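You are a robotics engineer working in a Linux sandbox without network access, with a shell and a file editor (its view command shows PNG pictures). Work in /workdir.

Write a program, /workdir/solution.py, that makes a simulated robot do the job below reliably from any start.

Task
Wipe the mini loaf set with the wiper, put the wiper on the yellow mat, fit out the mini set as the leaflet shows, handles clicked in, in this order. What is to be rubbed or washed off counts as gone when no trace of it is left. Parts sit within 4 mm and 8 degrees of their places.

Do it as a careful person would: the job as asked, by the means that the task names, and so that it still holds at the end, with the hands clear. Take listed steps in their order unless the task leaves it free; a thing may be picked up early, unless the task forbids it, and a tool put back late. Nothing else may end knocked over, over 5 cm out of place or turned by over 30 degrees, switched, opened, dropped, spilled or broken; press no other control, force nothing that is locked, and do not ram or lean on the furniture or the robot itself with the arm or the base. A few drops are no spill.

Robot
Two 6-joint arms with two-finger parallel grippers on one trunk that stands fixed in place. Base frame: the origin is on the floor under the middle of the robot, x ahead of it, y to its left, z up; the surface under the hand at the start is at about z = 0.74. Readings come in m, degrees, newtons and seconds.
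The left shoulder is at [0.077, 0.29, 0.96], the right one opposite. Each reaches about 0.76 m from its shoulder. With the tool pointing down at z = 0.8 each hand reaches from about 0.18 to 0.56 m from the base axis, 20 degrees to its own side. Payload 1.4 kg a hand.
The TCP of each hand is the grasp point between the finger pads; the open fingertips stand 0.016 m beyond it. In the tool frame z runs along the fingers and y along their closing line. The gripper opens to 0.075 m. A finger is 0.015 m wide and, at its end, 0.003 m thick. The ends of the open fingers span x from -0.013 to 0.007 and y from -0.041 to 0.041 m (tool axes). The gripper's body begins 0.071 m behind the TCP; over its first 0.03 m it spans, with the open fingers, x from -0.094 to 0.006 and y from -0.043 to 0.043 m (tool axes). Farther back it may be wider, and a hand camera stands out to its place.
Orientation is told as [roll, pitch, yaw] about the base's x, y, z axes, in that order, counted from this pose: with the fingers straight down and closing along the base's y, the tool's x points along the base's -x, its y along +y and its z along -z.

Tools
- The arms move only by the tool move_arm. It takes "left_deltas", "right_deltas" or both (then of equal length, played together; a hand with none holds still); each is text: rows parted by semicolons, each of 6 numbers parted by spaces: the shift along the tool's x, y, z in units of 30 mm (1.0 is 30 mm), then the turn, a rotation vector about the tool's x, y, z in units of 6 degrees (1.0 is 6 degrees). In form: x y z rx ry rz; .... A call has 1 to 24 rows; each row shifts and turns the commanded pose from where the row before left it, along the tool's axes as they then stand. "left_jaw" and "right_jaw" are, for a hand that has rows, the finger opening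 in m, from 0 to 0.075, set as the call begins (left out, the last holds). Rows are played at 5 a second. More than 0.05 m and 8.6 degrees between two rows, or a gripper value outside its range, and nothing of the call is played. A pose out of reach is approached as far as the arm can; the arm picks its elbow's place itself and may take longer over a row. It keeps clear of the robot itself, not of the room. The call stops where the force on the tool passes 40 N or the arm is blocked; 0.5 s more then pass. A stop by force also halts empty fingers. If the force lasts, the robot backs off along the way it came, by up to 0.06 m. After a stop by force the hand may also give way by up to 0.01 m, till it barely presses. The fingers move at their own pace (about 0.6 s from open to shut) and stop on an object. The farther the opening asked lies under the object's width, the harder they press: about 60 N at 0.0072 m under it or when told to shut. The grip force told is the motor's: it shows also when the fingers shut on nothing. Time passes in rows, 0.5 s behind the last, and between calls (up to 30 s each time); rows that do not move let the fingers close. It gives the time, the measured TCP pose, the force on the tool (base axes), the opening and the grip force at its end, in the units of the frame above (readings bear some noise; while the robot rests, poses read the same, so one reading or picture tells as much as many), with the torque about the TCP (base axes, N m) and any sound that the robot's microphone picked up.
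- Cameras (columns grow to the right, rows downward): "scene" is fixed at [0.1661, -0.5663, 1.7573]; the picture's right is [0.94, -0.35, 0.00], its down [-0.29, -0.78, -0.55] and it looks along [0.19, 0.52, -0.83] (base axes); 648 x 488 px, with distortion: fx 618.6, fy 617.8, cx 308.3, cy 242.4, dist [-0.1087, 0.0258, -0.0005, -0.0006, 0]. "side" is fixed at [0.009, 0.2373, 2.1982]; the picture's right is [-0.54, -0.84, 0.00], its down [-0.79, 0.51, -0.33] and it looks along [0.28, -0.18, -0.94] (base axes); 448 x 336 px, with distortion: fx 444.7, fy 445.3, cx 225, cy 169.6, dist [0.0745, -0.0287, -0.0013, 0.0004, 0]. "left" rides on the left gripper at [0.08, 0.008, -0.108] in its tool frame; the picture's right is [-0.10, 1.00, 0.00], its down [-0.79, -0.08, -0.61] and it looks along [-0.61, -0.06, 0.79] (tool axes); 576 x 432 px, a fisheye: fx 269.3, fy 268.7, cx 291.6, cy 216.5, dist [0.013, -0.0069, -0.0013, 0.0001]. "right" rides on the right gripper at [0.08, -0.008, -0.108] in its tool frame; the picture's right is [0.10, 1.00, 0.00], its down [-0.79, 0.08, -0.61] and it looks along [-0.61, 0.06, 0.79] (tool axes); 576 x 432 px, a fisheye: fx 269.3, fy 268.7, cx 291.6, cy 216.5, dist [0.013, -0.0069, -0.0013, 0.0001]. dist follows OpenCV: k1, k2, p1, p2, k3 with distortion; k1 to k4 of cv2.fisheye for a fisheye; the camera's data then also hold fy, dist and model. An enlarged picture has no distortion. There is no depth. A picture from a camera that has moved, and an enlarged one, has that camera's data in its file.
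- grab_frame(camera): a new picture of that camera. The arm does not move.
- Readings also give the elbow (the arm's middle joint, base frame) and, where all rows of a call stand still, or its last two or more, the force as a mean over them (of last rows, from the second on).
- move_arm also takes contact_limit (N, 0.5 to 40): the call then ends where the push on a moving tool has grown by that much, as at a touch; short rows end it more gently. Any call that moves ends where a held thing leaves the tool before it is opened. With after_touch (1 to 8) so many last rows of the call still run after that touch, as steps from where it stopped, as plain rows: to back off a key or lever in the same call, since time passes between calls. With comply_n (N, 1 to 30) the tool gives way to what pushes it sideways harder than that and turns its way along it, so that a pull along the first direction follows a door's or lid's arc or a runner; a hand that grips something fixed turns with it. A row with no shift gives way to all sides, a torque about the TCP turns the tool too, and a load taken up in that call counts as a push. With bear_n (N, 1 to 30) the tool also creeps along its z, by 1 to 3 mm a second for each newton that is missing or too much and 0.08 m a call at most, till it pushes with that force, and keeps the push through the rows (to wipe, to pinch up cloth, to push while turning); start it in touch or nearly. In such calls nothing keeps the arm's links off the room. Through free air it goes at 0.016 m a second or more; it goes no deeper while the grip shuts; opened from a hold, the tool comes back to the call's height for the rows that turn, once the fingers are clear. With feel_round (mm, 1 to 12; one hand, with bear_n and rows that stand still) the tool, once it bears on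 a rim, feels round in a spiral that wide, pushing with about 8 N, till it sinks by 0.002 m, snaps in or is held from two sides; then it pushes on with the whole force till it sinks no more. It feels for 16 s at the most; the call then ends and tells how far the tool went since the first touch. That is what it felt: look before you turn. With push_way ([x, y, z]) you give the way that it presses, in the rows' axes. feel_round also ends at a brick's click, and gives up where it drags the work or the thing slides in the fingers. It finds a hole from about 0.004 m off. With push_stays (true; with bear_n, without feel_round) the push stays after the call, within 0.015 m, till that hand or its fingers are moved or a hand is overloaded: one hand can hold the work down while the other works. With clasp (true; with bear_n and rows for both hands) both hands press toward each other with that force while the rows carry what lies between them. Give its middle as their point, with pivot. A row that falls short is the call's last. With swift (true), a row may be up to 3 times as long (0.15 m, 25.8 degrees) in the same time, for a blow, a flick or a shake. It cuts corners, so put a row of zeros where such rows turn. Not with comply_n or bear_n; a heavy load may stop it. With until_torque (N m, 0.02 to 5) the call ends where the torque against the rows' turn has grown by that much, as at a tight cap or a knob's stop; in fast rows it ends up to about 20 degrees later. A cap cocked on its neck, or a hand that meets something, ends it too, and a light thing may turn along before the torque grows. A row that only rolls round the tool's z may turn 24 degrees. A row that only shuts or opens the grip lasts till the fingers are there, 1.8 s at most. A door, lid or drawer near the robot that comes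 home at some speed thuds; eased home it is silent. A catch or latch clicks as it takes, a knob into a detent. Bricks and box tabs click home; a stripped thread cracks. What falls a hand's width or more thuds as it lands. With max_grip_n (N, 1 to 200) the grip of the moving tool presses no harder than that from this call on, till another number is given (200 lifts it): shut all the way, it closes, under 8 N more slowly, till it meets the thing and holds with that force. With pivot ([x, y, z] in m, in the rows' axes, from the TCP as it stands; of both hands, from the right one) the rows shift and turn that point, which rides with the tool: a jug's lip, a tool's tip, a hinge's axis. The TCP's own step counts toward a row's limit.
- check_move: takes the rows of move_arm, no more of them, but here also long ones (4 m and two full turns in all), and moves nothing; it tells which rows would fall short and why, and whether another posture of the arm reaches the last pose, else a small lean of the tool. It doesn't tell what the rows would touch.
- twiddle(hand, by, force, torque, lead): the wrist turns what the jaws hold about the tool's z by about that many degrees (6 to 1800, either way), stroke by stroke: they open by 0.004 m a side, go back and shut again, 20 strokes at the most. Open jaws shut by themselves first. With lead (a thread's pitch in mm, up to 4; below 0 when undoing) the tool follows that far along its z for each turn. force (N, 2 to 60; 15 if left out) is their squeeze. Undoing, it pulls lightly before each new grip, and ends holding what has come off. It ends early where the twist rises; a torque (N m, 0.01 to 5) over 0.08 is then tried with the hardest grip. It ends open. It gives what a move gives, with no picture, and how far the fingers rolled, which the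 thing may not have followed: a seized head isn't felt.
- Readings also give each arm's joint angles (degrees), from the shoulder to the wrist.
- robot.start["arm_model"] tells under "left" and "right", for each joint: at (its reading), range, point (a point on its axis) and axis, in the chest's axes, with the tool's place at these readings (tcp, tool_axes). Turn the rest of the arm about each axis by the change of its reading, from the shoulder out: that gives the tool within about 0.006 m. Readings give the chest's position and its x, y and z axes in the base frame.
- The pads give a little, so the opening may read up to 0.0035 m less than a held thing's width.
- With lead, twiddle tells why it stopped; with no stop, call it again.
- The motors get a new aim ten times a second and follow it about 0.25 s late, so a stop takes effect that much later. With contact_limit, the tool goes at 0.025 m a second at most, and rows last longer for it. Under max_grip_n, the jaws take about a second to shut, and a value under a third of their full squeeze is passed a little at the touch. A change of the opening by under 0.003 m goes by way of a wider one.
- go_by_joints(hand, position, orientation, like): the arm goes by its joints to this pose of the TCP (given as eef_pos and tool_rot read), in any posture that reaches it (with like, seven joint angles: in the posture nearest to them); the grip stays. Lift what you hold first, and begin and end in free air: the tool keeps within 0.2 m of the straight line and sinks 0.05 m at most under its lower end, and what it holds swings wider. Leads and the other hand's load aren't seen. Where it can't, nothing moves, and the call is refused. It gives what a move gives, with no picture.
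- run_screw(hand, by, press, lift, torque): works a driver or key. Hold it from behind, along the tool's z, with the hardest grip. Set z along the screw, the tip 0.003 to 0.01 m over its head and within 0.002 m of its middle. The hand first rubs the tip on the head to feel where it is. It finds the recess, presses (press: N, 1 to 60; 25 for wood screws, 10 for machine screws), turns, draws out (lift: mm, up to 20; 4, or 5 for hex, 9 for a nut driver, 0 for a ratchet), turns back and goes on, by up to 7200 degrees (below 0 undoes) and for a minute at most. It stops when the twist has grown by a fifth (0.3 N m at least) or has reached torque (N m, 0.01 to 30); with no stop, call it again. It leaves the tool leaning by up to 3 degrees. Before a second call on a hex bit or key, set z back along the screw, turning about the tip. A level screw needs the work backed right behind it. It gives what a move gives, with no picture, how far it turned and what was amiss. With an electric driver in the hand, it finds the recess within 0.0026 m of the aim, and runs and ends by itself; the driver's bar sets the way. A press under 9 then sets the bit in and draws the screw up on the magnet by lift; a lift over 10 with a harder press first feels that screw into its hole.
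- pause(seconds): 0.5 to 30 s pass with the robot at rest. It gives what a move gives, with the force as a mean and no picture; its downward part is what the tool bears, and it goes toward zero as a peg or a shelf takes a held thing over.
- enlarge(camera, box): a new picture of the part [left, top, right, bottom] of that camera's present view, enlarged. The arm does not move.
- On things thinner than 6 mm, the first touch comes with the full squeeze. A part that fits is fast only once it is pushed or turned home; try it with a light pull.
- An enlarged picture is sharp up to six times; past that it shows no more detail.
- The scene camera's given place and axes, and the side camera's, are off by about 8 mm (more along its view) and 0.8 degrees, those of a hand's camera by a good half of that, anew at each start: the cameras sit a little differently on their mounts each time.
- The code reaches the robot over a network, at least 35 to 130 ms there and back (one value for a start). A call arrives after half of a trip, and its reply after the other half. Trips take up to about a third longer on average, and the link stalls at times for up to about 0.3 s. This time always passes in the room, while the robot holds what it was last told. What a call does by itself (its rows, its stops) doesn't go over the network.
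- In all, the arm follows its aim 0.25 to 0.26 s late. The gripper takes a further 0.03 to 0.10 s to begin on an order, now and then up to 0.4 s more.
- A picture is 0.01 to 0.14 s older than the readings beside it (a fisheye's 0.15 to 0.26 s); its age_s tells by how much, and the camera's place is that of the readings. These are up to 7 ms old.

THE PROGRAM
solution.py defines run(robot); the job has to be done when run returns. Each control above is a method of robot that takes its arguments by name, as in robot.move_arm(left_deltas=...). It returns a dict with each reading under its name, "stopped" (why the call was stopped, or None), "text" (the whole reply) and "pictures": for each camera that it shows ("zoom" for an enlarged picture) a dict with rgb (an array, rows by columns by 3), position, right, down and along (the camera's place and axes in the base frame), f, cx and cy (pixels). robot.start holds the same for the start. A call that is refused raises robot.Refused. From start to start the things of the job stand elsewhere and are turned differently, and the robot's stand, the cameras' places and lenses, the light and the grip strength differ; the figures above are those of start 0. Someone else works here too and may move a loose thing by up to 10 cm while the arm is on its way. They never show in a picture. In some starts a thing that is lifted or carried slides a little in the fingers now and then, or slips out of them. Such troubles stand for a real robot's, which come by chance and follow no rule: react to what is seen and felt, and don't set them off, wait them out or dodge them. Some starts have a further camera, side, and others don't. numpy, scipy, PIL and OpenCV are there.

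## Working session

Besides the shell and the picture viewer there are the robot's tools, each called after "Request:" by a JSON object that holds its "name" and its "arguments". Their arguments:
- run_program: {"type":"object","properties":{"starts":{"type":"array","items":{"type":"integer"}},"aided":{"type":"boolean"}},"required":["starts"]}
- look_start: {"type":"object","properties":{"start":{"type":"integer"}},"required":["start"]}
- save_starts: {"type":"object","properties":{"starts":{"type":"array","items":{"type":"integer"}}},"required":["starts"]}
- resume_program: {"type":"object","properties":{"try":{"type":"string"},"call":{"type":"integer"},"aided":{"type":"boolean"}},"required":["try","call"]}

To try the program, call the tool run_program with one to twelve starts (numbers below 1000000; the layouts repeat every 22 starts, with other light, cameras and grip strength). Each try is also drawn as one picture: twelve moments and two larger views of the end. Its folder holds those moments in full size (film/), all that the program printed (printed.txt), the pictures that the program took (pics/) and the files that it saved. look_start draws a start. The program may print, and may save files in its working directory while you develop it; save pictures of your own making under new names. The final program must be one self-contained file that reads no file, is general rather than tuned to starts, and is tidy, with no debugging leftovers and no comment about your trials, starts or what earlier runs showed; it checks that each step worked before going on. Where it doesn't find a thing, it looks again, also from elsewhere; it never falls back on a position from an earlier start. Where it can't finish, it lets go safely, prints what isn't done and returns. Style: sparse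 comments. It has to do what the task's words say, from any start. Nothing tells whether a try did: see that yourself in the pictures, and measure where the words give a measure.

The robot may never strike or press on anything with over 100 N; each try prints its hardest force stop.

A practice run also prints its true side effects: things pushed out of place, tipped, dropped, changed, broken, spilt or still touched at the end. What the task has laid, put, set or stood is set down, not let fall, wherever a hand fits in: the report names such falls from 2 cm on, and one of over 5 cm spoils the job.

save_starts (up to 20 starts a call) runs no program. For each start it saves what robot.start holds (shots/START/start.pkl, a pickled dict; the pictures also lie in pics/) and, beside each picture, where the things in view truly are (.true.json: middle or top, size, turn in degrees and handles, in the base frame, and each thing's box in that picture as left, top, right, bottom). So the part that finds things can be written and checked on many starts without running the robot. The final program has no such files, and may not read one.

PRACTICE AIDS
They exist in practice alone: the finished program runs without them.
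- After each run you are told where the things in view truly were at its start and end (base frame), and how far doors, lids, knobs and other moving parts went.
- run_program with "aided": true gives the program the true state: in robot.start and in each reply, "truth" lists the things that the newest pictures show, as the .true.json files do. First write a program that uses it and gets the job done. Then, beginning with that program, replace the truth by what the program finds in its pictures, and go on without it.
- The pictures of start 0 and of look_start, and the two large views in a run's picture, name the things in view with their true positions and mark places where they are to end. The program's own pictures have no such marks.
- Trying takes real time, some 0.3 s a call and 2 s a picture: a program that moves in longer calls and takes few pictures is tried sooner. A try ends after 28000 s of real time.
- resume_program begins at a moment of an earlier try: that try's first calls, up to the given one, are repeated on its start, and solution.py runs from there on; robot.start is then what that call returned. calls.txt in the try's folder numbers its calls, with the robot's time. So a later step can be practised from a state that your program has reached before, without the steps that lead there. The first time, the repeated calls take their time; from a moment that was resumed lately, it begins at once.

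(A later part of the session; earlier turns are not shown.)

Request:
{"name": "run_program", "arguments": {"starts": [200,201,202,203,204,205,206,207], "aided": true}}

```text
start 200: the program ran to its end; ended at 2976 s after 1125 calls; force stops 0; side effects: none; picture: runs/029_start200/film.png
truly, at the start (base frame, m): wiper middle [0.384, -0.216, 0.751]; mini loaf set middle [0.54, 0.06, 0.772], turned -90.0 degrees; yellow mat top [0.385, -0.218, 0.744], turned -90.0 degrees; pierced false floor middle [0.344, 0.151, 0.752], turned -89.0 degrees; tin divider middle [0.522, -0.174, 0.764], turned -90.0 degrees; mini sliding lid middle [0.338, 0.292, 0.755], turned -177.0 degrees; pierced false floor middle [0.36, 0.054, 0.752], turned -100.0 degrees; tin divider middle [0.56, -0.174, 0.764], turned -90.0 degrees; mini sliding lid middle [0.457, 0.331, 0.755], turned -175.0 degrees; pierced false floor middle [0.35, -0.044, 0.752], turned 86.0 degrees; tin divider middle [0.598, -0.174, 0.764], turned -90.0 degrees; mini sliding lid middle [0.709, 0.343, 0.755], turned 80.0 degrees; carrying handle middle [0.56, -0.244, 0.778], turned -90.0 degrees; carrying handle middle [0.56, -0.286, 0.778], turned -90.0 degrees; red spacer middle [0.325, -0.565, 0.752], turned 180.0 degrees; five-hole plate middle [0.385, -0.435, 0.748], turned -65.0 degrees
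truly, at the end (base frame, m): wiper middle [0.384, -0.216, 0.751]; mini loaf set middle [0.541, 0.058, 0.772], turned -90.0 degrees; yellow mat top [0.385, -0.218, 0.744], turned -90.0 degrees; pierced false floor middle [0.542, -0.039, 0.76], turned -90.0 degrees; tin divider middle [0.506, -0.123, 0.756], turned -116.0 degrees; mini sliding lid middle [0.54, 0.057, 0.805], turned -90.0 degrees; pierced false floor middle [0.541, 0.058, 0.76], turned -90.0 degrees; tin divider middle [0.541, -0.039, 0.775], turned -90.0 degrees; mini sliding lid middle [0.54, 0.156, 0.805], turned -90.0 degrees; pierced false floor middle [0.538, 0.156, 0.76], turned -89.0 degrees; tin divider middle [0.598, -0.174, 0.764], turned -90.0 degrees; mini sliding lid middle [0.541, -0.041, 0.805], turned -90.0 degrees; carrying handle middle [0.542, -0.094, 0.798], turned -90.0 degrees; carrying handle middle [0.54, 0.21, 0.798], turned -90.0 degrees; red spacer middle [0.325, -0.565, 0.752], turned 180.0 degrees; short silver post middle [0.37, -0.625, 0.771], turned 180.0 degrees
END withdraw

start 201: the program ran to its end; ended at 1989 s after 875 calls; force stops 0; side effects: none; picture: runs/029_start201/film.png
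truly, at the start (base frame, m): wiper middle [0.384, -0.216, 0.751]; mini loaf set middle [0.54, 0.06, 0.772], turned -90.0 degrees; yellow mat top [0.385, -0.218, 0.744], turned -90.0 degrees; pierced false floor middle [0.352, 0.152, 0.752], turned -85.0 degrees; tin divider middle [0.522, -0.174, 0.764], turned -90.0 degrees; mini sliding lid middle [0.328, 0.311, 0.755], turned -15.0 degrees; pierced false floor middle [0.354, 0.051, 0.752], turned -88.0 degrees; tin divider middle [0.56, -0.174, 0.764], turned -90.0 degrees; mini sliding lid middle [0.458, 0.345, 0.755], turned -174.0 degrees; pierced false floor middle [0.354, -0.04, 0.752], turned -83.0 degrees; tin divider middle [0.598, -0.174, 0.764], turned -90.0 degrees; mini sliding lid middle [0.571, 0.331, 0.755], turned 177.0 degrees; carrying handle middle [0.56, -0.244, 0.778], turned -90.0 degrees; carrying handle middle [0.56, -0.286, 0.778], turned -90.0 degrees; red spacer middle [0.325, -0.565, 0.752], turned 180.0 degrees; five-hole plate middle [0.385, -0.435, 0.748], turned -65.0 degrees
truly, at the end (base frame, m): wiper middle [0.384, -0.216, 0.751]; mini loaf set middle [0.541, 0.058, 0.772], turned -90.0 degrees; yellow mat top [0.385, -0.218, 0.744], turned -90.0 degrees; pierced false floor middle [0.541, 0.157, 0.76], turned -90.0 degrees; tin divider middle [0.542, 0.157, 0.775], turned -90.0 degrees; mini sliding lid middle [0.54, 0.157, 0.805], turned -90.0 degrees; pierced false floor middle [0.54, 0.059, 0.76], turned -90.0 degrees; tin divider middle [0.614, 0.063, 0.778], turned -40.0 degrees; mini sliding lid middle [0.531, 0.058, 0.805], turned -90.0 degrees; pierced false floor middle [0.541, -0.04, 0.76], turned -91.0 degrees; tin divider middle [0.541, -0.039, 0.775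], turned -91.0 degrees; mini sliding lid middle [0.54, -0.039, 0.805], turned -90.0 degrees; carrying handle middle [0.541, -0.093, 0.798], turned -90.0 degrees; carrying handle middle [0.542, 0.21, 0.798], turned -91.0 degrees; red spacer middle [0.325, -0.565, 0.752], turned 180.0 degrees; short silver post middle [0.37, -0.625, 0.771], turned 180.0 degrees
END withdraw

start 202: the program ran to its end; ended at 1674 s after 801 calls; force stops 0; side effects: none; picture: runs/029_start202/film.png
truly, at the start (base frame, m): wiper middle [0.384, -0.266, 0.751]; mini loaf set middle [0.54, 0.01, 0.772], turned -90.0 degrees; yellow mat top [0.385, -0.268, 0.744], turned -90.0 degrees; pierced false floor middle [0.343, 0.106, 0.752], turned -95.0 degrees; tin divider middle [0.522, -0.224, 0.764], turned -90.0 degrees; mini sliding lid middle [0.342, 0.256, 0.755], turned 174.0 degrees; pierced false floor middle [0.336, 0.023, 0.752], turned -91.0 degrees; tin divider middle [0.56, -0.224, 0.764], turned -90.0 degrees; mini sliding lid middle [0.465, 0.285, 0.755], turned 174.0 degrees; pierced false floor middle [0.352, -0.066, 0.752], turned -87.0 degrees; tin divider middle [0.598, -0.224, 0.764], turned -90.0 degrees; mini sliding lid middle [0.581, 0.284, 0.755], turned -176.0 degrees; carrying handle middle [0.56, -0.294, 0.778], turned -90.0 degrees; carrying handle middle [0.56, -0.336, 0.778], turned -90.0 degrees; five-hole plate middle [0.385, -0.485, 0.748], turned -65.0 degrees; red spacer middle [0.325, -0.615, 0.752], turned 180.0 degrees
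truly, at the end (base frame, m): wiper middle [0.384, -0.266, 0.751]; mini loaf set middle [0.542, 0.009, 0.772], turned -90.0 degrees; yellow mat top [0.385, -0.268, 0.744], turned -90.0 degrees; pierced false floor middle [0.54, -0.089, 0.76], turned -90.0 degrees; tin divider middle [0.54, 0.108, 0.775], turned -90.0 degrees; mini sliding lid middle [0.541, 0.107, 0.805], turned -90.0 degrees; pierced false floor middle [0.542, 0.009, 0.76], turned -90.0 degrees; tin divider middle [0.542, 0.01, 0.775], turned -90.0 degrees; mini sliding lid middle [0.541, 0.01, 0.805], turned -90.0 degrees; pierced false floor middle [0.54, 0.107, 0.76], turned -90.0 degrees; tin divider middle [0.541, -0.088, 0.775], turned -90.0 degrees; mini sliding lid middle [0.541, -0.088, 0.805], turned -90.0 degrees; carrying handle middle [0.541, -0.143, 0.798], turned -90.0 degrees; carrying handle middle [0.542, 0.161, 0.798], turned 90.0 degrees; red spacer middle [0.325, -0.615, 0.752], turned 180.0 degrees; five-hole plate middle [0.385, -0.485, 0.748], turned -65.0 degrees
END withdraw

start 203: the program ran to its end; ended at 1268 s after 617 calls; force stops 0; side effects: none; picture: runs/029_start203/film.png
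truly, at the start (base frame, m): wiper middle [0.384, -0.266, 0.751]; mini loaf set middle [0.54, 0.01, 0.772], turned -90.0 degrees; yellow mat top [0.385, -0.268, 0.744], turned -90.0 degrees; pierced false floor middle [0.347, 0.115, 0.752], turned 89.0 degrees; tin divider middle [0.522, -0.224, 0.764], turned -90.0 degrees; mini sliding lid middle [0.343, 0.293, 0.755], turned -173.0 degrees; pierced false floor middle [0.344, 0.038, 0.752], turned -90.0 degrees; tin divider middle [0.56, -0.224, 0.764], turned -90.0 degrees; mini sliding lid middle [0.458, 0.302, 0.755], turned -175.0 degrees; pierced false floor middle [0.357, -0.106, 0.754], turned 58.0 degrees; tin divider middle [0.598, -0.224, 0.764], turned -90.0 degrees; mini sliding lid middle [0.65, 0.269, 0.755], turned 73.0 degrees; carrying handle middle [0.56, -0.294, 0.778], turned -90.0 degrees; carrying handle middle [0.56, -0.336, 0.778], turned -90.0 degrees; five-hole plate middle [0.385, -0.485, 0.748], turned -65.0 degrees; red spacer middle [0.325, -0.615, 0.752], turned 180.0 degrees
truly, at the end (base frame, m): wiper middle [0.384, -0.266, 0.751]; mini loaf set middle [0.542, 0.01, 0.772], turned -90.0 degrees; yellow mat top [0.385, -0.268, 0.744], turned -90.0 degrees; pierced false floor middle [0.544, -0.087, 0.76], turned 90.0 degrees; tin divider middle [0.539, 0.107, 0.775], turned -91.0 degrees; mini sliding lid middle [0.541, 0.108, 0.805], turned -90.0 degrees; pierced false floor middle [0.54, 0.009, 0.76], turned -90.0 degrees; tin divider middle [0.541, 0.011, 0.775], turned -90.0 degrees; mini sliding lid middle [0.541, 0.011, 0.805], turned -90.0 degrees; pierced false floor middle [0.54, 0.107, 0.76], turned 89.0 degrees; tin divider middle [0.511, -0.095, 0.765], turned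 174.0 degrees; mini sliding lid middle [0.541, -0.088, 0.805], turned -90.0 degrees; carrying handle middle [0.541, -0.142, 0.798], turned -90.0 degrees; carrying handle middle [0.542, 0.162, 0.798], turned -90.0 degrees; red spacer middle [0.325, -0.615, 0.752], turned 180.0 degrees; five-hole plate middle [0.385, -0.485, 0.748], turned -65.0 degrees
END withdraw

start 204: the program ran to its end; ended at 1542 s after 753 calls; force stops 0; side effects: none; picture: runs/029_start204/film.png
truly, at the start (base frame, m): wiper middle [0.384, -0.166, 0.751]; mini loaf set middle [0.54, 0.11, 0.772], turned -90.0 degrees; yellow mat top [0.385, -0.168, 0.744], turned -90.0 degrees; pierced false floor middle [0.355, 0.211, 0.752], turned -94.0 degrees; tin divider middle [0.522, -0.124, 0.764], turned -90.0 degrees; mini sliding lid middle [0.335, 0.35, 0.755], turned 169.0 degrees; pierced false floor middle [0.362, 0.118, 0.752], turned -88.0 degrees; tin divider middle [0.56, -0.124, 0.764], turned -90.0 degrees; mini sliding lid middle [0.465, 0.389, 0.755], turned 174.0 degrees; pierced false floor middle [0.346, 0.016, 0.752], turned -92.0 degrees; tin divider middle [0.598, -0.124, 0.764], turned -90.0 degrees; mini sliding lid middle [0.574, 0.386, 0.755], turned -180.0 degrees; carrying handle middle [0.56, -0.194, 0.778], turned -90.0 degrees; carrying handle middle [0.56, -0.236, 0.778], turned -90.0 degrees; red spacer middle [0.325, -0.515, 0.752], turned 180.0 degrees; five-hole plate middle [0.385, -0.385, 0.748], turned -65.0 degrees
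truly, at the end (base frame, m): wiper middle [0.384, -0.166, 0.751]; mini loaf set middle [0.541, 0.108, 0.772], turned -90.0 degrees; yellow mat top [0.385, -0.168, 0.744], turned -90.0 degrees; mini sliding lid middle [0.54, 0.108, 0.805], turned -90.0 degrees; pierced false floor middle [0.542, 0.108, 0.76], turned -89.0 degrees; mini sliding lid middle [0.539, 0.206, 0.805], turned -90.0 degrees; pierced false floor middle [0.542, 0.206, 0.76], turned -89.0 degrees; tin divider middle [0.539, 0.011, 0.775], turned -90.0 degrees; mini sliding lid middle [0.541, 0.011, 0.805], turned -90.0 degrees; carrying handle middle [0.54, 0.26, 0.798], turned -90.0 degrees; carrying handle middle [0.541, -0.044, 0.798], turned -90.0 degrees; red spacer middle [0.325, -0.515, 0.752], turned 180.0 degrees; short silver post middle [0.37, -0.575, 0.771], turned 180.0 degrees; plain silver cup middle [0.318, -0.75, 0.753], turned 180.0 degrees; five-hole plate middle [0.385, -0.385, 0.748], turned -65.0 degrees; fluted gold cup middle [0.394, -0.75, 0.753], turned 180.0 degrees
END withdraw

start 205: the program ran to its end; ended at 1612 s after 749 calls; force stops 0; side effects: none; picture: runs/029_start205/film.png
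truly, at the start (base frame, m): wiper middle [0.384, -0.216, 0.751]; mini loaf set middle [0.54, 0.06, 0.772], turned -90.0 degrees; yellow mat top [0.385, -0.218, 0.744], turned -90.0 degrees; pierced false floor middle [0.338, 0.139, 0.752], turned 95.0 degrees; tin divider middle [0.522, -0.174, 0.764], turned -90.0 degrees; mini sliding lid middle [0.325, 0.337, 0.755], turned 174.0 degrees; pierced false floor middle [0.35, 0.053, 0.752], turned -95.0 degrees; tin divider middle [0.56, -0.174, 0.764], turned -90.0 degrees; mini sliding lid middle [0.451, 0.324, 0.755], turned -172.0 degrees; pierced false floor middle [0.349, -0.036, 0.752], turned -90.0 degrees; tin divider middle [0.598, -0.174, 0.764], turned -90.0 degrees; mini sliding lid middle [0.588, 0.353, 0.755], turned -179.0 degrees; carrying handle middle [0.56, -0.244, 0.778], turned -90.0 degrees; carrying handle middle [0.56, -0.286, 0.778], turned -90.0 degrees; red spacer middle [0.325, -0.565, 0.752], turned 180.0 degrees; five-hole plate middle [0.385, -0.435, 0.748], turned -65.0 degrees
truly, at the end (base frame, m): wiper middle [0.384, -0.216, 0.751]; mini loaf set middle [0.541, 0.059, 0.772], turned -90.0 degrees; yellow mat top [0.385, -0.218, 0.744], turned -90.0 degrees; pierced false floor middle [0.54, -0.039, 0.76], turned 90.0 degrees; tin divider middle [0.541, 0.158, 0.775], turned -89.0 degrees; mini sliding lid middle [0.541, 0.156, 0.805], turned -90.0 degrees; pierced false floor middle [0.541, 0.06, 0.76], turned -90.0 degrees; tin divider middle [0.54, 0.06, 0.775], turned -90.0 degrees; mini sliding lid middle [0.54, 0.058, 0.805], turned -90.0 degrees; pierced false floor middle [0.541, 0.157, 0.76], turned -89.0 degrees; tin divider middle [0.628, -0.177, 0.751],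 turned -90.0 degrees; mini sliding lid middle [0.54, -0.038, 0.805], turned -90.0 degrees; carrying handle middle [0.541, -0.093, 0.798], turned -90.0 degrees; carrying handle middle [0.542, 0.211, 0.798], turned -90.0 degrees; red spacer middle [0.325, -0.565, 0.752], turned 180.0 degrees; short silver post middle [0.37, -0.625, 0.771], turned 180.0 degrees
END withdraw

start 206: the program ran to its end; ended at 1320 s after 625 calls; force stops 0; side effects: none; picture: runs/029_start206/film.png
truly, at the start (base frame, m): wiper middle [0.384, -0.216, 0.751]; mini loaf set middle [0.54, 0.06, 0.772], turned -90.0 degrees; yellow mat top [0.385, -0.218, 0.744], turned -90.0 degrees; pierced false floor middle [0.344, 0.151, 0.752], turned -100.0 degrees; tin divider middle [0.522, -0.174, 0.764], turned -90.0 degrees; mini sliding lid middle [0.319, 0.308, 0.755], turned -8.0 degrees; pierced false floor middle [0.36, 0.047, 0.752], turned -88.0 degrees; tin divider middle [0.56, -0.174, 0.764], turned -90.0 degrees; mini sliding lid middle [0.433, 0.333, 0.755], turned -178.0 degrees; pierced false floor middle [0.357, -0.048, 0.752], turned -88.0 degrees; tin divider middle [0.598, -0.174, 0.764], turned -90.0 degrees; mini sliding lid middle [0.662, 0.379, 0.755], turned -79.0 degrees; carrying handle middle [0.56, -0.244, 0.778], turned -90.0 degrees; carrying handle middle [0.56, -0.286, 0.778], turned -90.0 degrees; red spacer middle [0.325, -0.565, 0.752], turned -180.0 degrees; five-hole plate middle [0.385, -0.435, 0.748], turned -65.0 degrees
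truly, at the end (base frame, m): wiper middle [0.384, -0.216, 0.751]; mini loaf set middle [0.541, 0.059, 0.772], turned -90.0 degrees; yellow mat top [0.385, -0.218, 0.744], turned -90.0 degrees; pierced false floor middle [0.541, -0.037, 0.76], turned -90.0 degrees; tin divider middle [0.539, 0.156, 0.775], turned -90.0 degrees; mini sliding lid middle [0.541, 0.157, 0.805], turned -90.0 degrees; pierced false floor middle [0.542, 0.061, 0.76], turned -90.0 degrees; tin divider middle [0.541, 0.06, 0.775], turned -90.0 degrees; mini sliding lid middle [0.54, 0.059, 0.805], turned -90.0 degrees; pierced false floor middle [0.539, 0.158, 0.76], turned -90.0 degrees; tin divider middle [0.541, -0.038, 0.775], turned -90.0 degrees; mini sliding lid middle [0.541, -0.039, 0.805], turned -90.0 degrees; carrying handle middle [0.541, -0.093, 0.798], turned -90.0 degrees; carrying handle middle [0.656, 0.033, 0.769], turned 0.0 degrees; red spacer middle [0.325, -0.565, 0.752], turned -180.0 degrees; short silver post middle [0.37, -0.625, 0.771], turned -180.0 degrees
END withdraw

start 207: the program ran to its end; ended at 1594 s after 793 calls; force stops 0; side effects: none; picture: runs/029_start207/film.png
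truly, at the start (base frame, m): wiper middle [0.384, -0.166, 0.751]; mini loaf set middle [0.54, 0.11, 0.772], turned -90.0 degrees; yellow mat top [0.385, -0.168, 0.744], turned -90.0 degrees; pierced false floor middle [0.36, 0.223, 0.752], turned -91.0 degrees; tin divider middle [0.522, -0.124, 0.764], turned -90.0 degrees; mini sliding lid middle [0.304, 0.361, 0.755], turned 176.0 degrees; pierced false floor middle [0.358, 0.13, 0.752], turned -95.0 degrees; tin divider middle [0.56, -0.124, 0.764], turned -90.0 degrees; mini sliding lid middle [0.425, 0.396, 0.755], turned -180.0 degrees; pierced false floor middle [0.348, -0.007, 0.754], turned 124.0 degrees; tin divider middle [0.598, -0.124, 0.764], turned -90.0 degrees; mini sliding lid middle [0.692, 0.405, 0.755], turned 108.0 degrees; carrying handle middle [0.56, -0.194, 0.778], turned -90.0 degrees; carrying handle middle [0.56, -0.236, 0.778], turned -90.0 degrees; red spacer middle [0.325, -0.515, 0.752], turned 180.0 degrees; five-hole plate middle [0.385, -0.385, 0.748], turned -65.0 degrees
truly, at the end (base frame, m): wiper middle [0.384, -0.166, 0.751]; mini loaf set middle [0.541, 0.109, 0.772], turned -90.0 degrees; yellow mat top [0.385, -0.168, 0.744], turned -90.0 degrees; pierced false floor middle [0.542, 0.011, 0.76], turned -90.0 degrees; tin divider middle [0.541, 0.208, 0.775], turned -90.0 degrees; mini sliding lid middle [0.541, 0.108, 0.805], turned -90.0 degrees; pierced false floor middle [0.541, 0.11, 0.76], turned -90.0 degrees; mini sliding lid middle [0.54, 0.207, 0.805], turned -90.0 degrees; pierced false floor middle [0.54, 0.208, 0.76], turned 90.0 degrees; tin divider middle [0.541, 0.011, 0.775], turned -90.0 degrees; mini sliding lid middle [0.541, 0.011, 0.805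], turned -90.0 degrees; carrying handle middle [0.541, 0.261, 0.798], turned -90.0 degrees; carrying handle middle [0.542, -0.043, 0.798], turned -90.0 degrees; red spacer middle [0.325, -0.515, 0.752], turned 180.0 degrees; short silver post middle [0.37, -0.575, 0.771], turned 180.0 degrees; five-hole plate middle [0.385, -0.385, 0.748], turned -65.0 degrees
END withdraw
```

```bash
cd /workdir; for k in "false floor" divider lid handle; do echo "== $k"; ./py w/sablog.py 29 "$k" | cut -c1-130; done
```

```text
== false floor
200 43 102s SABOTAGE false floor [529.92 139.93 106.62 -1.15 -4.7 -0.33]
    83 mine [533, 162, 775] 1 true [543, 159, 760] -90.0 180 ERR
    120 mine [533, 163, 774] 1 true [543, 159, 760] -90.0 180 ERR
    157 mine [533, 162, 774] 1 true [543, 159, 760] -90.0 180 ERR
    196 mine [533, 161, 774] 1 true [543, 158, 760] -90.0 180 ERR
    234 mine [533, 162, 774] 1 true [543, 158, 760] -90.0 180 ERR
    270 mine [533, 161, 774] 1 true [543, 158, 760] -90.0 180 ERR
    308 mine [533, 162, 774] 1 true [543, 158, 760] -90.0 180 ERR
    346 mine [531, 161, 774] 1 true [541, 158, 760] -90.0 180 ERR
    383 mine [531, 161, 774] 1 true [541, 158, 760] -90.0 180 ERR
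    419 mine [531, 161, 774] 1 true [541, 158, 760] -90.0 180 ERR
    456 mine [531, 161, 774] 1 true [541, 158, 760] -90.0 180 ERR
    493 mine [527, 161, 774] 1 true [537, 158, 760] -90.0 180 ERR
    531 mine [529, 161, 772] 1 true [537, 158, 760] -90.0 180 ERR
    568 mine [528, 161, 774] 1 true [537, 158, 760] -90.0 180 ERR
      -> 568 1768s FAILED a false floor does not 
200 580 1791s SABOTAGE false floor [350.73 54.77 15.37 -0.1 -0.02 -9.63]
    610 mine [350, 58, 752] 0 true [359, 55, 752] -98.0 0 
      -> 634 1921s SITS false floor [ 0.78 0.63 1
200 649 1951s SABOTAGE false floor [389.57 127.66 77.57 1.61 -2.41 0.75]
    679 mine [374, 129, 755] 3 true [383, 126, 755] -87.0 3 
      -> 704 2095s SITS false floor [ 0.07 -0.32 
201 45 102s SABOTAGE false floor [538.29 159.22 63.18 -0.04 0.33 -0.12]
    75 mine [539, 159, 761] 0 true [540, 159, 760] -90.0 0 
      -> 75 188s SITS false floor [ 0.1 0.78 1.78
201 121 263s SABOTAGE false floor [538.57 -38.16 57.22 -0.3 -2.87 -0.07]
    160 mine [539, -38, 761] 0 true [539, -39, 760] -91.0 0 
      -> 160 396s SITS false floor [-0.22 -0.24 1
202 42 98s SABOTAGE false floor [351.98 -66.68 15.54 -0.29 0.01 3.05]
    63 mine [352, -68, 752] 0 true [352, -66, 752] -88.0 0 
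      -> 88 186s SITS false floor [-0.25 0.19 0.7
202 132 263s SABOTAGE false floor [493.65 -4.41 88.23 -0.02 -2.37 -1.12]
    167 mine [495, -8, 808] 4 true [494, -6, 808] -91.0 5 
      -> 194 426s SITS false floor [-0.06 -0.28 0
203 46 104s SABOTAGE false floor [532.94 115.32 30.79 0.21 0.52 0.31]
    80 mine [534, 113, 761] 0 true [539, 107, 760] 89.0 0 
      -> 80 207s SITS false floor [-1.09 -0.93 1.
203 124 284s SABOTAGE false floor [541.34 -77.85 91.28 0.91 -2.26 0.39]
    154 mine [539, -81, 761] 0 true [542, -87, 760] 90.0 0 
      -> 154 380s SITS false floor [-2.57 -1.22 0
204 116 214s SABOTAGE false floor [540.86 15.57 18.7 0.03 -2.83 -0.42]
    148 mine [542, 14, 761] 0 true [538, 11, 760] -90.0 0 
      -> 148 317s SITS false floor [-1.43 -0.97 1
205 42 102s SABOTAGE false floor [436.49 12.34 103.27 -2.58 -4.76 0.35]
    81 mine [396, 4, 785] 28 true [408, 6, 785] -102.0 28 ERR
      -> 106 259s SITS false floor [ 0.67 -0.4 0.
205 122 289s SABOTAGE false floor [505.5 40.14 119.73 -2.52 -5.24 -1.22]
    161 mine [506, 38, 807] 5 true [517, 41, 808] -90.0 5 ERR
      -> 184 464s SITS false floor [ 0.26 -0.65 0
205 199 495s SABOTAGE false floor [360.57 124.42 75.37 1.68 -1.85 4.18]
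    229 mine [361, 119, 752] 0 true [373, 122, 752] 95.0 0 ERR
      -> 254 617s SITS false floor [ 1.42 0.66 0.
206 45 104s SABOTAGE false floor [537.87 156.68 31.3 -0.02 0.22 -0.08]
    85 mine [538, 156, 761] 0 true [538, 158, 760] -90.0 0 
      -> 85 222s SITS false floor [ 2.19 -0.22 1.
206 127 291s SABOTAGE false floor [414.28 123.1 109.59 3.19 -3.74 -7.24]
    157 mine [403, 132, 783] 26 true [403, 133, 783] -91.0 27 
      -> 183 435s SITS false floor [ 0.75 -0.95 0
207 41 98s SABOTAGE false floor [341.71 -5.83 6.93 -1.88 1. 33.8 ]
    61 mine [342, -6, 753] 2 true [349, -6, 754] 124.0 2 
      -> 85 187s SITS false floor [ 0.39 -1.06 0.
207 99 212s SABOTAGE false floor [353.47 128.74 15.18 -0.19 0.08 -5.3 ]
    120 mine [352, 129, 753] 0 true [359, 129, 752] -95.0 0 
      -> 143 291s SITS false floor [ 0.85 -0.92 0
== divider
200 720 2128s SABOTAGE divider [ 540.56 -115.98 83.86 -0.68 -3.78 0.03]
    750 mine [497, -119, 757] 139 true [506, -123, 756] -116.0 139 
      -> 750 2226s FAILED a divider does not go t
201 180 434s SABOTAGE divider [537.34 62.91 44.38 0.01 -2.81 0.61]
    211 mine [540, 59, 774] 1 true [541, 59, 775] -90.0 2 
      -> 242 558s SITS divider [ 0.22 -0.03 0.3 -
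201 258 588s SABOTAGE divider [544.27 49. 78.69 0.36 -4.17 0.17]
    293 mine [584, -154, 757] 83 true [598, -174, 764] -90.0 0 ERR
      -> 293 680s FAILED a divider does not go to
202 251 515s SABOTAGE divider [540.76 106.44 19.92 -0.31 0.13 0.21]
    285 mine [539, 105, 778] 3 true [540, 107, 775] -90.0 2 
      -> 313 658s SITS divider [ 2.64 1.24 0.72 0
203 237 512s SABOTAGE divider [ 559.27 -106.42 88.78 0.99 -3.73 0.22]
    286 mine [510, -87, 759] 92 true [510, -96, 765] 174.0 88 ERR
      -> 286 641s FAILED a divider does not go to
204 205 407s SABOTAGE divider [546.85 17.91 33.72 1. -4.08 -0.45]
    247 mine [539, 15, 762] 4 true [552, 12, 768] -88.0 52 ERR
      -> 298 585s SITS divider [ 1.38 1.09 0.09 -
204 321 620s SABOTAGE divider [542.52 14.39 38.46 0.52 -0.17 -0.48]
    355 mine [542, 17, 775] 1 true [537, 14, 775] -90.0 2 
      -> 355 722s SITS divider [-0.31 2.14 1.51 1
205 373 805s SABOTAGE divider [ 588.86 -177.33 56.33 -0.21 -3.25 0.37]
    404 mine [617, -179, 752] 121 true [628, -177, 751] -90.0 121 ERR
      -> 404 896s FAILED a divider does not go to
207 197 387s SABOTAGE divider [533.97 208.07 32.69 -0.13 -0.21 -0.16]
    228 mine [534, 207, 775] 0 true [539, 209, 775] -90.0 0 
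      -> 228 482s SITS divider [ 0.63 0.46 1.13 -
207 241 506s SABOTAGE divider [ 553.79 -124.78 19.62 0.01 -0.21 -0.38]
    264 mine [555, -124, 764] 1 true [560, -124, 764] -90.0 0 
      -> 328 651s SITS divider [ 1.3 -1.03 0.22 0
== lid
200 828 2350s SABOTAGE lid [378.04 158.12 51.14 -1.14 1.24 0.5 ]
    864 mine [388, 110, 755] 0 true [387, 103, 782] -60.0 20 ERR
    895 mine [376, 107, 782] 20 true [387, 103, 782] -60.0 20 ERR
      -> 925 2623s SITS lid [-0.66 -0.31 0.15 0. 
200 938 2647s SABOTAGE lid [328.7 295.82 36.18 -0.09 -0.42 -87.13]
    958 mine [328, 295, 755] 0 true [339, 292, 755] -177.0 0 ERR
      -> 1010 2782s SITS lid [-0.86 0.37 0.53 0.0
201 370 782s SABOTAGE lid [325.95 308.24 38.76 -0.48 -0.31 75.46]
    399 mine [325, 308, 755] 0 true [327, 309, 755] -15.0 0 
      -> 428 906s SITS lid [-0.47 -0.49 0.3 0.22 
201 446 938s SABOTAGE lid [ 419.18 295.67 7.15 -0.05 0.14 -179.95]
    476 mine [417, 295, 755] 0 true [420, 295, 755] 90.0 0 
    542 mine [528, 60, 805] 0 true [531, 60, 805] -90.0 0 
    595 mine [529, 59, 806] 0 true [531, 59, 805] -90.0 0 
      -> 634 1394s SITS lid [-2.46 0.16 0.35 -0.1
201 647 1422s SABOTAGE lid [390.54 15.83 104.75 1.88 -11.13 -89.73]
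    676 mine [389, 14, 755] 0 true [391, 15, 755] 179.0 0 
      -> 706 1562s SITS lid [-0.8 -0.1 0.5 -0. -0
202 417 821s SABOTAGE lid [395.72 82.2 138.09 0.36 3.24 -17.64]
    447 mine [378, 88, 786] 22 true [377, 89, 785] -111.0 23 
      -> 475 950s SITS lid [-0.72 0.45 0.58 0.08 
202 489 977s SABOTAGE lid [367.88 17.8 47.98 0.63 -3.34 -90.08]
    518 mine [369, 17, 756] 0 true [368, 18, 755] 179.0 0 
      -> 548 1119s SITS lid [-0.3 0.06 0.69 0.11 
202 565 1146s SABOTAGE lid [563.62 156.5 170.21 6.48 -11.89 -79.65]
    595 mine [579, 191, 793] 29 true [579, 192, 794] 180.0 29 
    655 mine [356, 30, 756] 0 true [356, 31, 755] -157.0 0 
      -> 685 1422s SITS lid [-0.93 0.28 0.64 0.15
203 304 670s SABOTAGE lid [354.99 -19.2 17.71 -0.11 0.36 -90.85]
    333 mine [355, -19, 755] 1 true [360, -24, 755] 178.0 0 
      -> 361 788s SITS lid [ 1.07 -0.87 0.04 -0.0
203 453 934s SLIPPED lid 0.0002 [465.1 307.46 759.96]
    480 mine [463, 309, 756] 0 true [470, 304, 755] 72.0 0 
203 490 1040s SABOTAGE lid [430.14 -4.26 114.1 0.31 2.98 28.25]
    519 mine [396, -47, 784] 22 true [400, -52, 785] -113.0 22 
      -> 547 1168s SITS lid [-1.01 0.36 0.75 -0.0
204 399 790s SABOTAGE lid [ 343.28 354.4 47.76 -0.17 -0.25 -111.89]
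    437 mine [343, 352, 755] 1 true [336, 345, 755] 157.0 0 
      -> 488 983s SITS lid [-0.25 0.86 0.61 -0.22
204 503 1010s SABOTAGE lid [550.33 202.02 161.23 9.03 -10.72 -89.59]
    542 mine [561, 211, 814] 0 true [555, 206, 815] -175.0 0 
      -> 595 1214s SITS lid [-1.03 0.29 -0.02 -0.
205 440 960s SABOTAGE lid [368.51 179.87 92.74 5.81 5.74 37.36]
    469 mine [375, 190, 757] 1 true [388, 193, 756] -37.0 1 ERR
      -> 497 1100s SITS lid [-0.38 -0.59 0.12 0. 
205 515 1134s SABOTAGE lid [416.76 295.17 5.85 0.86 0.14 179.77]
    554 mine [415, 295, 755] 0 true [428, 297, 755] 90.0 0 ERR
      -> 583 1297s SITS lid [-0.59 0.28 0.09 -0.1
205 620 1362s SABOTAGE lid [376.71 -3.54 85.72 -3.23 1.5 -70.78]
    650 mine [376, -2, 763] 6 true [388, 0, 763] -162.0 6 ERR
      -> 680 1502s SITS lid [-0.8 0.57 0.6 0.04 0
206 380 727s SABOTAGE lid [ 420.06 295.31 18.26 0.22 0.47 -179.97]
    419 mine [418, 294, 755] 0 true [418, 296, 755] 90.0 0 
      -> 448 890s SITS lid [-0.52 0.65 0.43 -0.1 
206 473 936s SABOTAGE lid [602.37 375.71 3.3 0.01 0.67 11.22]
    512 mine [655, 312, 756] 0 true [654, 314, 755] -79.0 0 
      -> 541 1115s SITS lid [-0.34 -0.16 0.47 0.1
207 383 735s SABOTAGE lid [381.94 204.39 53.61 -3.74 1.08 0.38]
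    415 mine [380, 206, 781] 19 true [385, 206, 781] -89.0 19 
      -> 444 864s SITS lid [-0.34 -0.49 0.22 0.13
207 463 896s SABOTAGE lid [327.92 295.42 0.29 0.28 0.19 179.97]
    493 mine [327, 294, 755] 0 true [332, 294, 755] 90.0 0 
      -> 523 1037s SITS lid [-0.32 0.42 0.39 -0.1
207 548 1086s SABOTAGE lid [ 508.8 409.95 19.83 -0.03 0.04 -132.43]
    578 mine [509, 408, 756] 1 true [513, 409, 755] 138.0 0 
      -> 629 1248s SITS lid [ 0.01 -0.01 0.45 -0.
== handle
201 721 1592s SABOTAGE handle [601.36 101.59 125.1 -0.06 -2.8 0.79]
    762 mine [549, 71, 796] 72 true [547, 70, 806] -126.0 85 
      -> 793 1781s SITS handle [-0.89 -0.17 -0.82
201 805 1805s SABOTAGE handle [ 558.75 -246.02 3.5 -0.02 -0.18 0.32]
    844 mine [560, -243, 777] 8 true [560, -243, 778] -90.0 7 
      -> 874 1981s SITS handle [-0.17 -0.33 -1.83
202 700 1451s SABOTAGE handle [597.22 46.59 126.95 0.11 -2.92 0.41]
    733 mine [640, 17, 803] 80 true [639, 18, 803] 17.0 80 
      -> 766 1623s SITS handle [ 0.38 -0.42 -1.1 
    659 mine [549, 267, 795] 1 true [541, 260, 798] -90.0 0 ERR
204 671 1375s SABOTAGE handle [546.64 267.62 19.46 0.71 0.21 -0.48]
    700 mine [546, 266, 796] 0 true [540, 260, 798] -90.0 0 
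      -> 720 1492s SITS handle [-0.43 -0.33 -1.39
206 556 1144s SABOTAGE handle [628.93 1.13 119.74 -1.58 -2.45 0.62]
    591 mine [656, 30, 772] 152 true [656, 33, 769] 0.0 145 
      -> 591 1267s FAILED a handle does not go to
207 650 1287s SABOTAGE handle [533.78 259.82 60.05 -1.12 0.25 -0.18]
    680 mine [515, 271, 771] 29 true [522, 271, 771] -91.0 27 
      -> 710 1419s SITS handle [-0.6 -0.57 -1.24 
207 728 1449s SABOTAGE handle [532.12 -42.98 62.03 -0.42 -0.02 -0.13]
    758 mine [533, -43, 801] 2 true [542, -43, 799] -90.0 0 
      -> 792 1587s SITS handle [-0.62 0.2 -0.99 -
```

```bash
cd /workdir; cat w/slips.py; ./py w/slips.py 2>&1 | cut -c1-200 | tail -40
```

```text
import glob,re
for f in sorted(glob.glob('/workdir/runs/0*_start*/log.txt')):
    sab=False; n=0
    for l in open(f):
        if ' shut ' in l or 'pinched' in l: sab=False; n+=1
        if 'SABOTAGE' in l: sab=True
        if 'SLIPPED' in l and not sab: print(f.split('/')[3], 'grasp',n, l.strip()[:100])
017_start3 grasp 1 45 102s SLIPPED false floor 0.0 [540.32 153.59 757.68]
018_start2 grasp 6 196 335s SLIPPED lid 0.0 [333.59 300.53 784.83]
018_start3 grasp 2 63 121s SLIPPED false floor 0.0 [543.38  53.66 763.38]
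019_start2 grasp 3 207 358s SLIPPED lid 0.0002 [333.27 299.14 780.65]
022_start24 grasp 4 136 300s SLIPPED false floor 0.0001 [482.1  -12.75 856.07]
022_start29 grasp 11 542 935s SLIPPED lid 0.0001 [321.75 344.24 790.92]
022_start39 grasp 12 394 831s SLIPPED lid 0.0 [561.79 279.52 789.36]
028_start52 grasp 5 152 199s SLIPPED handle 0.0001 [ 562.89 -289.67  839.72]
029_start202 grasp 18 627 1288s SLIPPED lid 0.0 [358.49  24.52 789.38]
029_start203 grasp 11 453 934s SLIPPED lid 0.0002 [465.1  307.46 759.96]
```

```bash
cd /workdir; ls runs/ | sed 's/_start.*//' | uniq -c | tr '\n' ' '; ls runs/023_start48 runs/023_start48/film; ls runs/023_start48/pics | head -60 | tr '\n' ' '; cat src/c_shapes.py | sed -n 60,165p
```

```text
      1 003       1 004       1 005       1 006       1 007       3 008       3 009       1 010       1 011       1 012       1 013       1 014       1 015       3 016       6 017       6 018       1 019      12 020      12 021      12 022      12 023       1 024       1 025       1 026       2 027       8 028       8 029 runs/023_start48:
calls.txt
film
film.png
pics
printed.txt
solution.py

runs/023_start48/film:
00_0s.png
01_43s.png
02_85s.png
03_116s.png
04_164s.png
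05_233s.png
06_323s.png
07_471s.png
08_678s.png
09_792s.png
10_926s.png
11_1041s.png
000_left.json 000_left.png 000_right.json 000_right.png 000_scene.json 000_scene.png 000_side.json 000_side.png 007_scene.json 007_scene.png 008_zoom.json 008_zoom.png 010_zoom.json 010_zoom.png 011_zoom.json 011_zoom.png 012_zoom.json 012_zoom.png 014_zoom.json 014_zoom.png 015_zoom.json 015_zoom.png 017_side.json 017_side.png 018_zoom.json 018_zoom.png 022_left.json 022_left.png 026_left.json 026_left.png 033_right.json 033_right.png 037_right.json 037_right.png 042_scene.json 042_scene.png 046_right.json 046_right.png 076_scene.json 076_scene.png 081_left.json 081_left.png 125_scene.json 125_scene.png 128_left.json 128_left.png 129_zoom.json 129_zoom.png 132_left.json 132_left.png 133_zoom.json 133_zoom.png 138_right.json 138_right.png 139_zoom.json 139_zoom.png 145_left.json 145_left.png 146_zoom.json 146_zoom.png     s.face(*oblong(-70, 70, -26.9, 26.9, 6))
    s.solid(-70, 70, -26.9, 26.9, 0, 6)
    return s


def lid_shape():
    s = Shape()
    for k in (-1, 1):
        s.line((-84, k * 41.9, 9.4), (84.5, k * 41.9, 9.4), 'edge', n=32)
        s.line((-84, k * 41.9, 0), (84.5, k * 41.9, 0), 'foot', n=16)
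        s.line((84.5, k * 41.9, 1), (84.5, k * 41.9, 8.4), 'foot', n=3)
        s.line((-84, k * 20, 9.4), (-84, k * 41.9, 9.4), 'edge', n=6)
        for x in (-83.6, -81.1):
            s.line((x, k * 20, 10.4), (x, k * 20, 28.3), 'tab', n=4)
    s.line((84.5, -41.9, 9.4), (84.5, 41.9, 9.4), 'edge', n=24)
    for x in (-83.6, -81.1):
        s.line((x, -20, 29.3), (x, 20, 29.3), 'tab', n=8)
    for x in (-22.6, 25.4):
        s.ring((x, 0, 9.4), 1.85, 'hole', 8)
    s.box(-84, 84.5, -41.9, 41.9, 0, 9.4)
    s.box(-83.6, -81.1, -20, 20, 9.4, 29.3)
    return s


def rack_shape():
    s = Shape()
    for z, tag, n in ((0, 'foot', 12), (18, 'edge', 24)):
        c = oblong(-55, 55, -130.7, 41, z)
        for i in range(4):
            s.line(c[i - 1], c[i], tag, n=n)
    s.box(-55, 55, -130.7, 41, 0, 18)
    return s


def divider_shape():
    s = Shape()
    for x in (-0.8, 0.8):
        c = [(x, -27.7, 0), (x, 27.7, 0), (x, 31.4, 40), (x, -31.4, 40)]
        for i in range(4):
            s.line(c[i - 1], c[i], 'edge', n=16 if i % 2 else 12)
    for _, y, z in c:
        s.line((-0.5, y, z), (0.5, y, z), 'corner', n=5)
    s.block(oblong(-0.8, 0.8, -27.7, 27.7, 0), oblong(-0.8, 0.8, -31.4, 31.4, 40))
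    s.solid(-0.8, 0.8, -31.4, 31.4, 0, 40)
    return s


def handle_shape():
    s, end, core = Shape(), Shape(), Shape()
    end.ring((0, 0, 0), 5.5, 'end', 20)
    core.block(oblong(-29.5, 29.5, -6, 6, -3.3), oblong(-29.5, 29.5, -6, 6, 3.3))
    for x in (-SOCKET_X, SOCKET_X):
        s.line((x, 0, 4), (x, 0, 52), 'leg', 2.35, n=12)
        s.ring((x, 0, 0), 1.0, 'tip', 16)
        s.block(oblong(x - 0.6, x + 0.6, -0.6, 0.6, 0), oblong(x - 1.7, x + 1.7, -1.7, 1.7, 3))
        s.add(end, offset(31 * np.sign(x), 0, BAR_Z, turn('y', 90)))
    s.line((-28, 0, BAR_Z), (28, 0, BAR_Z), 'grip', 7.4, n=12)
    for roll in (0, 60, 120):
        s.add(core, offset(z=BAR_Z, R=turn('x', roll)))
    s.solid(-42, 42, -2.4, 2.4, 0, 63)
    s.solid(-31, 31, -7, 7, 54, 68)
    return s


SLOTS = offset(np.array([-38, 0, 38]), 0, 4)
HOLES = offset(0, np.array([-70, -112]), 4)


def loaded_rack_shape():
    s = rack_shape()
    for shape, places in ((divider_shape(), SLOTS), (handle_shape(), HOLES)):
        for T in places:
            s.add(shape, T)
    return s


def block_shape(x, y, low, high):
    s = Shape()
    s.solid(-x, x, -y, y, low, high)
    return s


def finger_shape(width):
    """The outline of the open fingers that their camera sees, in the tool's frame."""
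    s, y = Shape(), width / MM / 2
    for k in (-1, 1):
        outer = [(x, k * (y + t), z) for x, t, z in
                 ((6.1, 3.35, 13.8), (6.3, 5.65, 0), (6.55, 7.63, -11.8), (7.25, 23.1, -50.8), (7.45, 24, -63))]
        for a, b, n in zip(outer, outer[1:], (5, 5, 18, 5)):
            s.line(a, b, 'edge', n=n)
        s.line((6.05, k * (y + 1.2), 15.8), (6.05, k * (y + 2.4), 15.8), 'tip', n=2)
        if width > 0.05:
            s.line((-12.2, k * (y + 0.26), 8), (-39.2, k * (y + 1.93), -22), 'edge', n=12)
    return s


def gripper_faces(width):
    """The fingers and the body, a little stouter than they are, in the tool's frame."""
    s, y = Shape(), width / MM / 2
    for k in (-1, 1):
        cuts = [oblong(back, 7.5, k * (y + inner), k * (y + outer), z) for z, back, inner, outer in
                ((17, -7, -0.8, 4.2), (-12, -33, -0.3, 9), (-30, -55, 0, 16.5), (-51, -95, 0, 25), (-72, -95, 0, 26))]
        for lower, upper in zip(cuts, cuts[1:]):
            s.block(lower, upper)
    s.box(-95, 9, -56, 56, -62, -105)
    return s.faces
```

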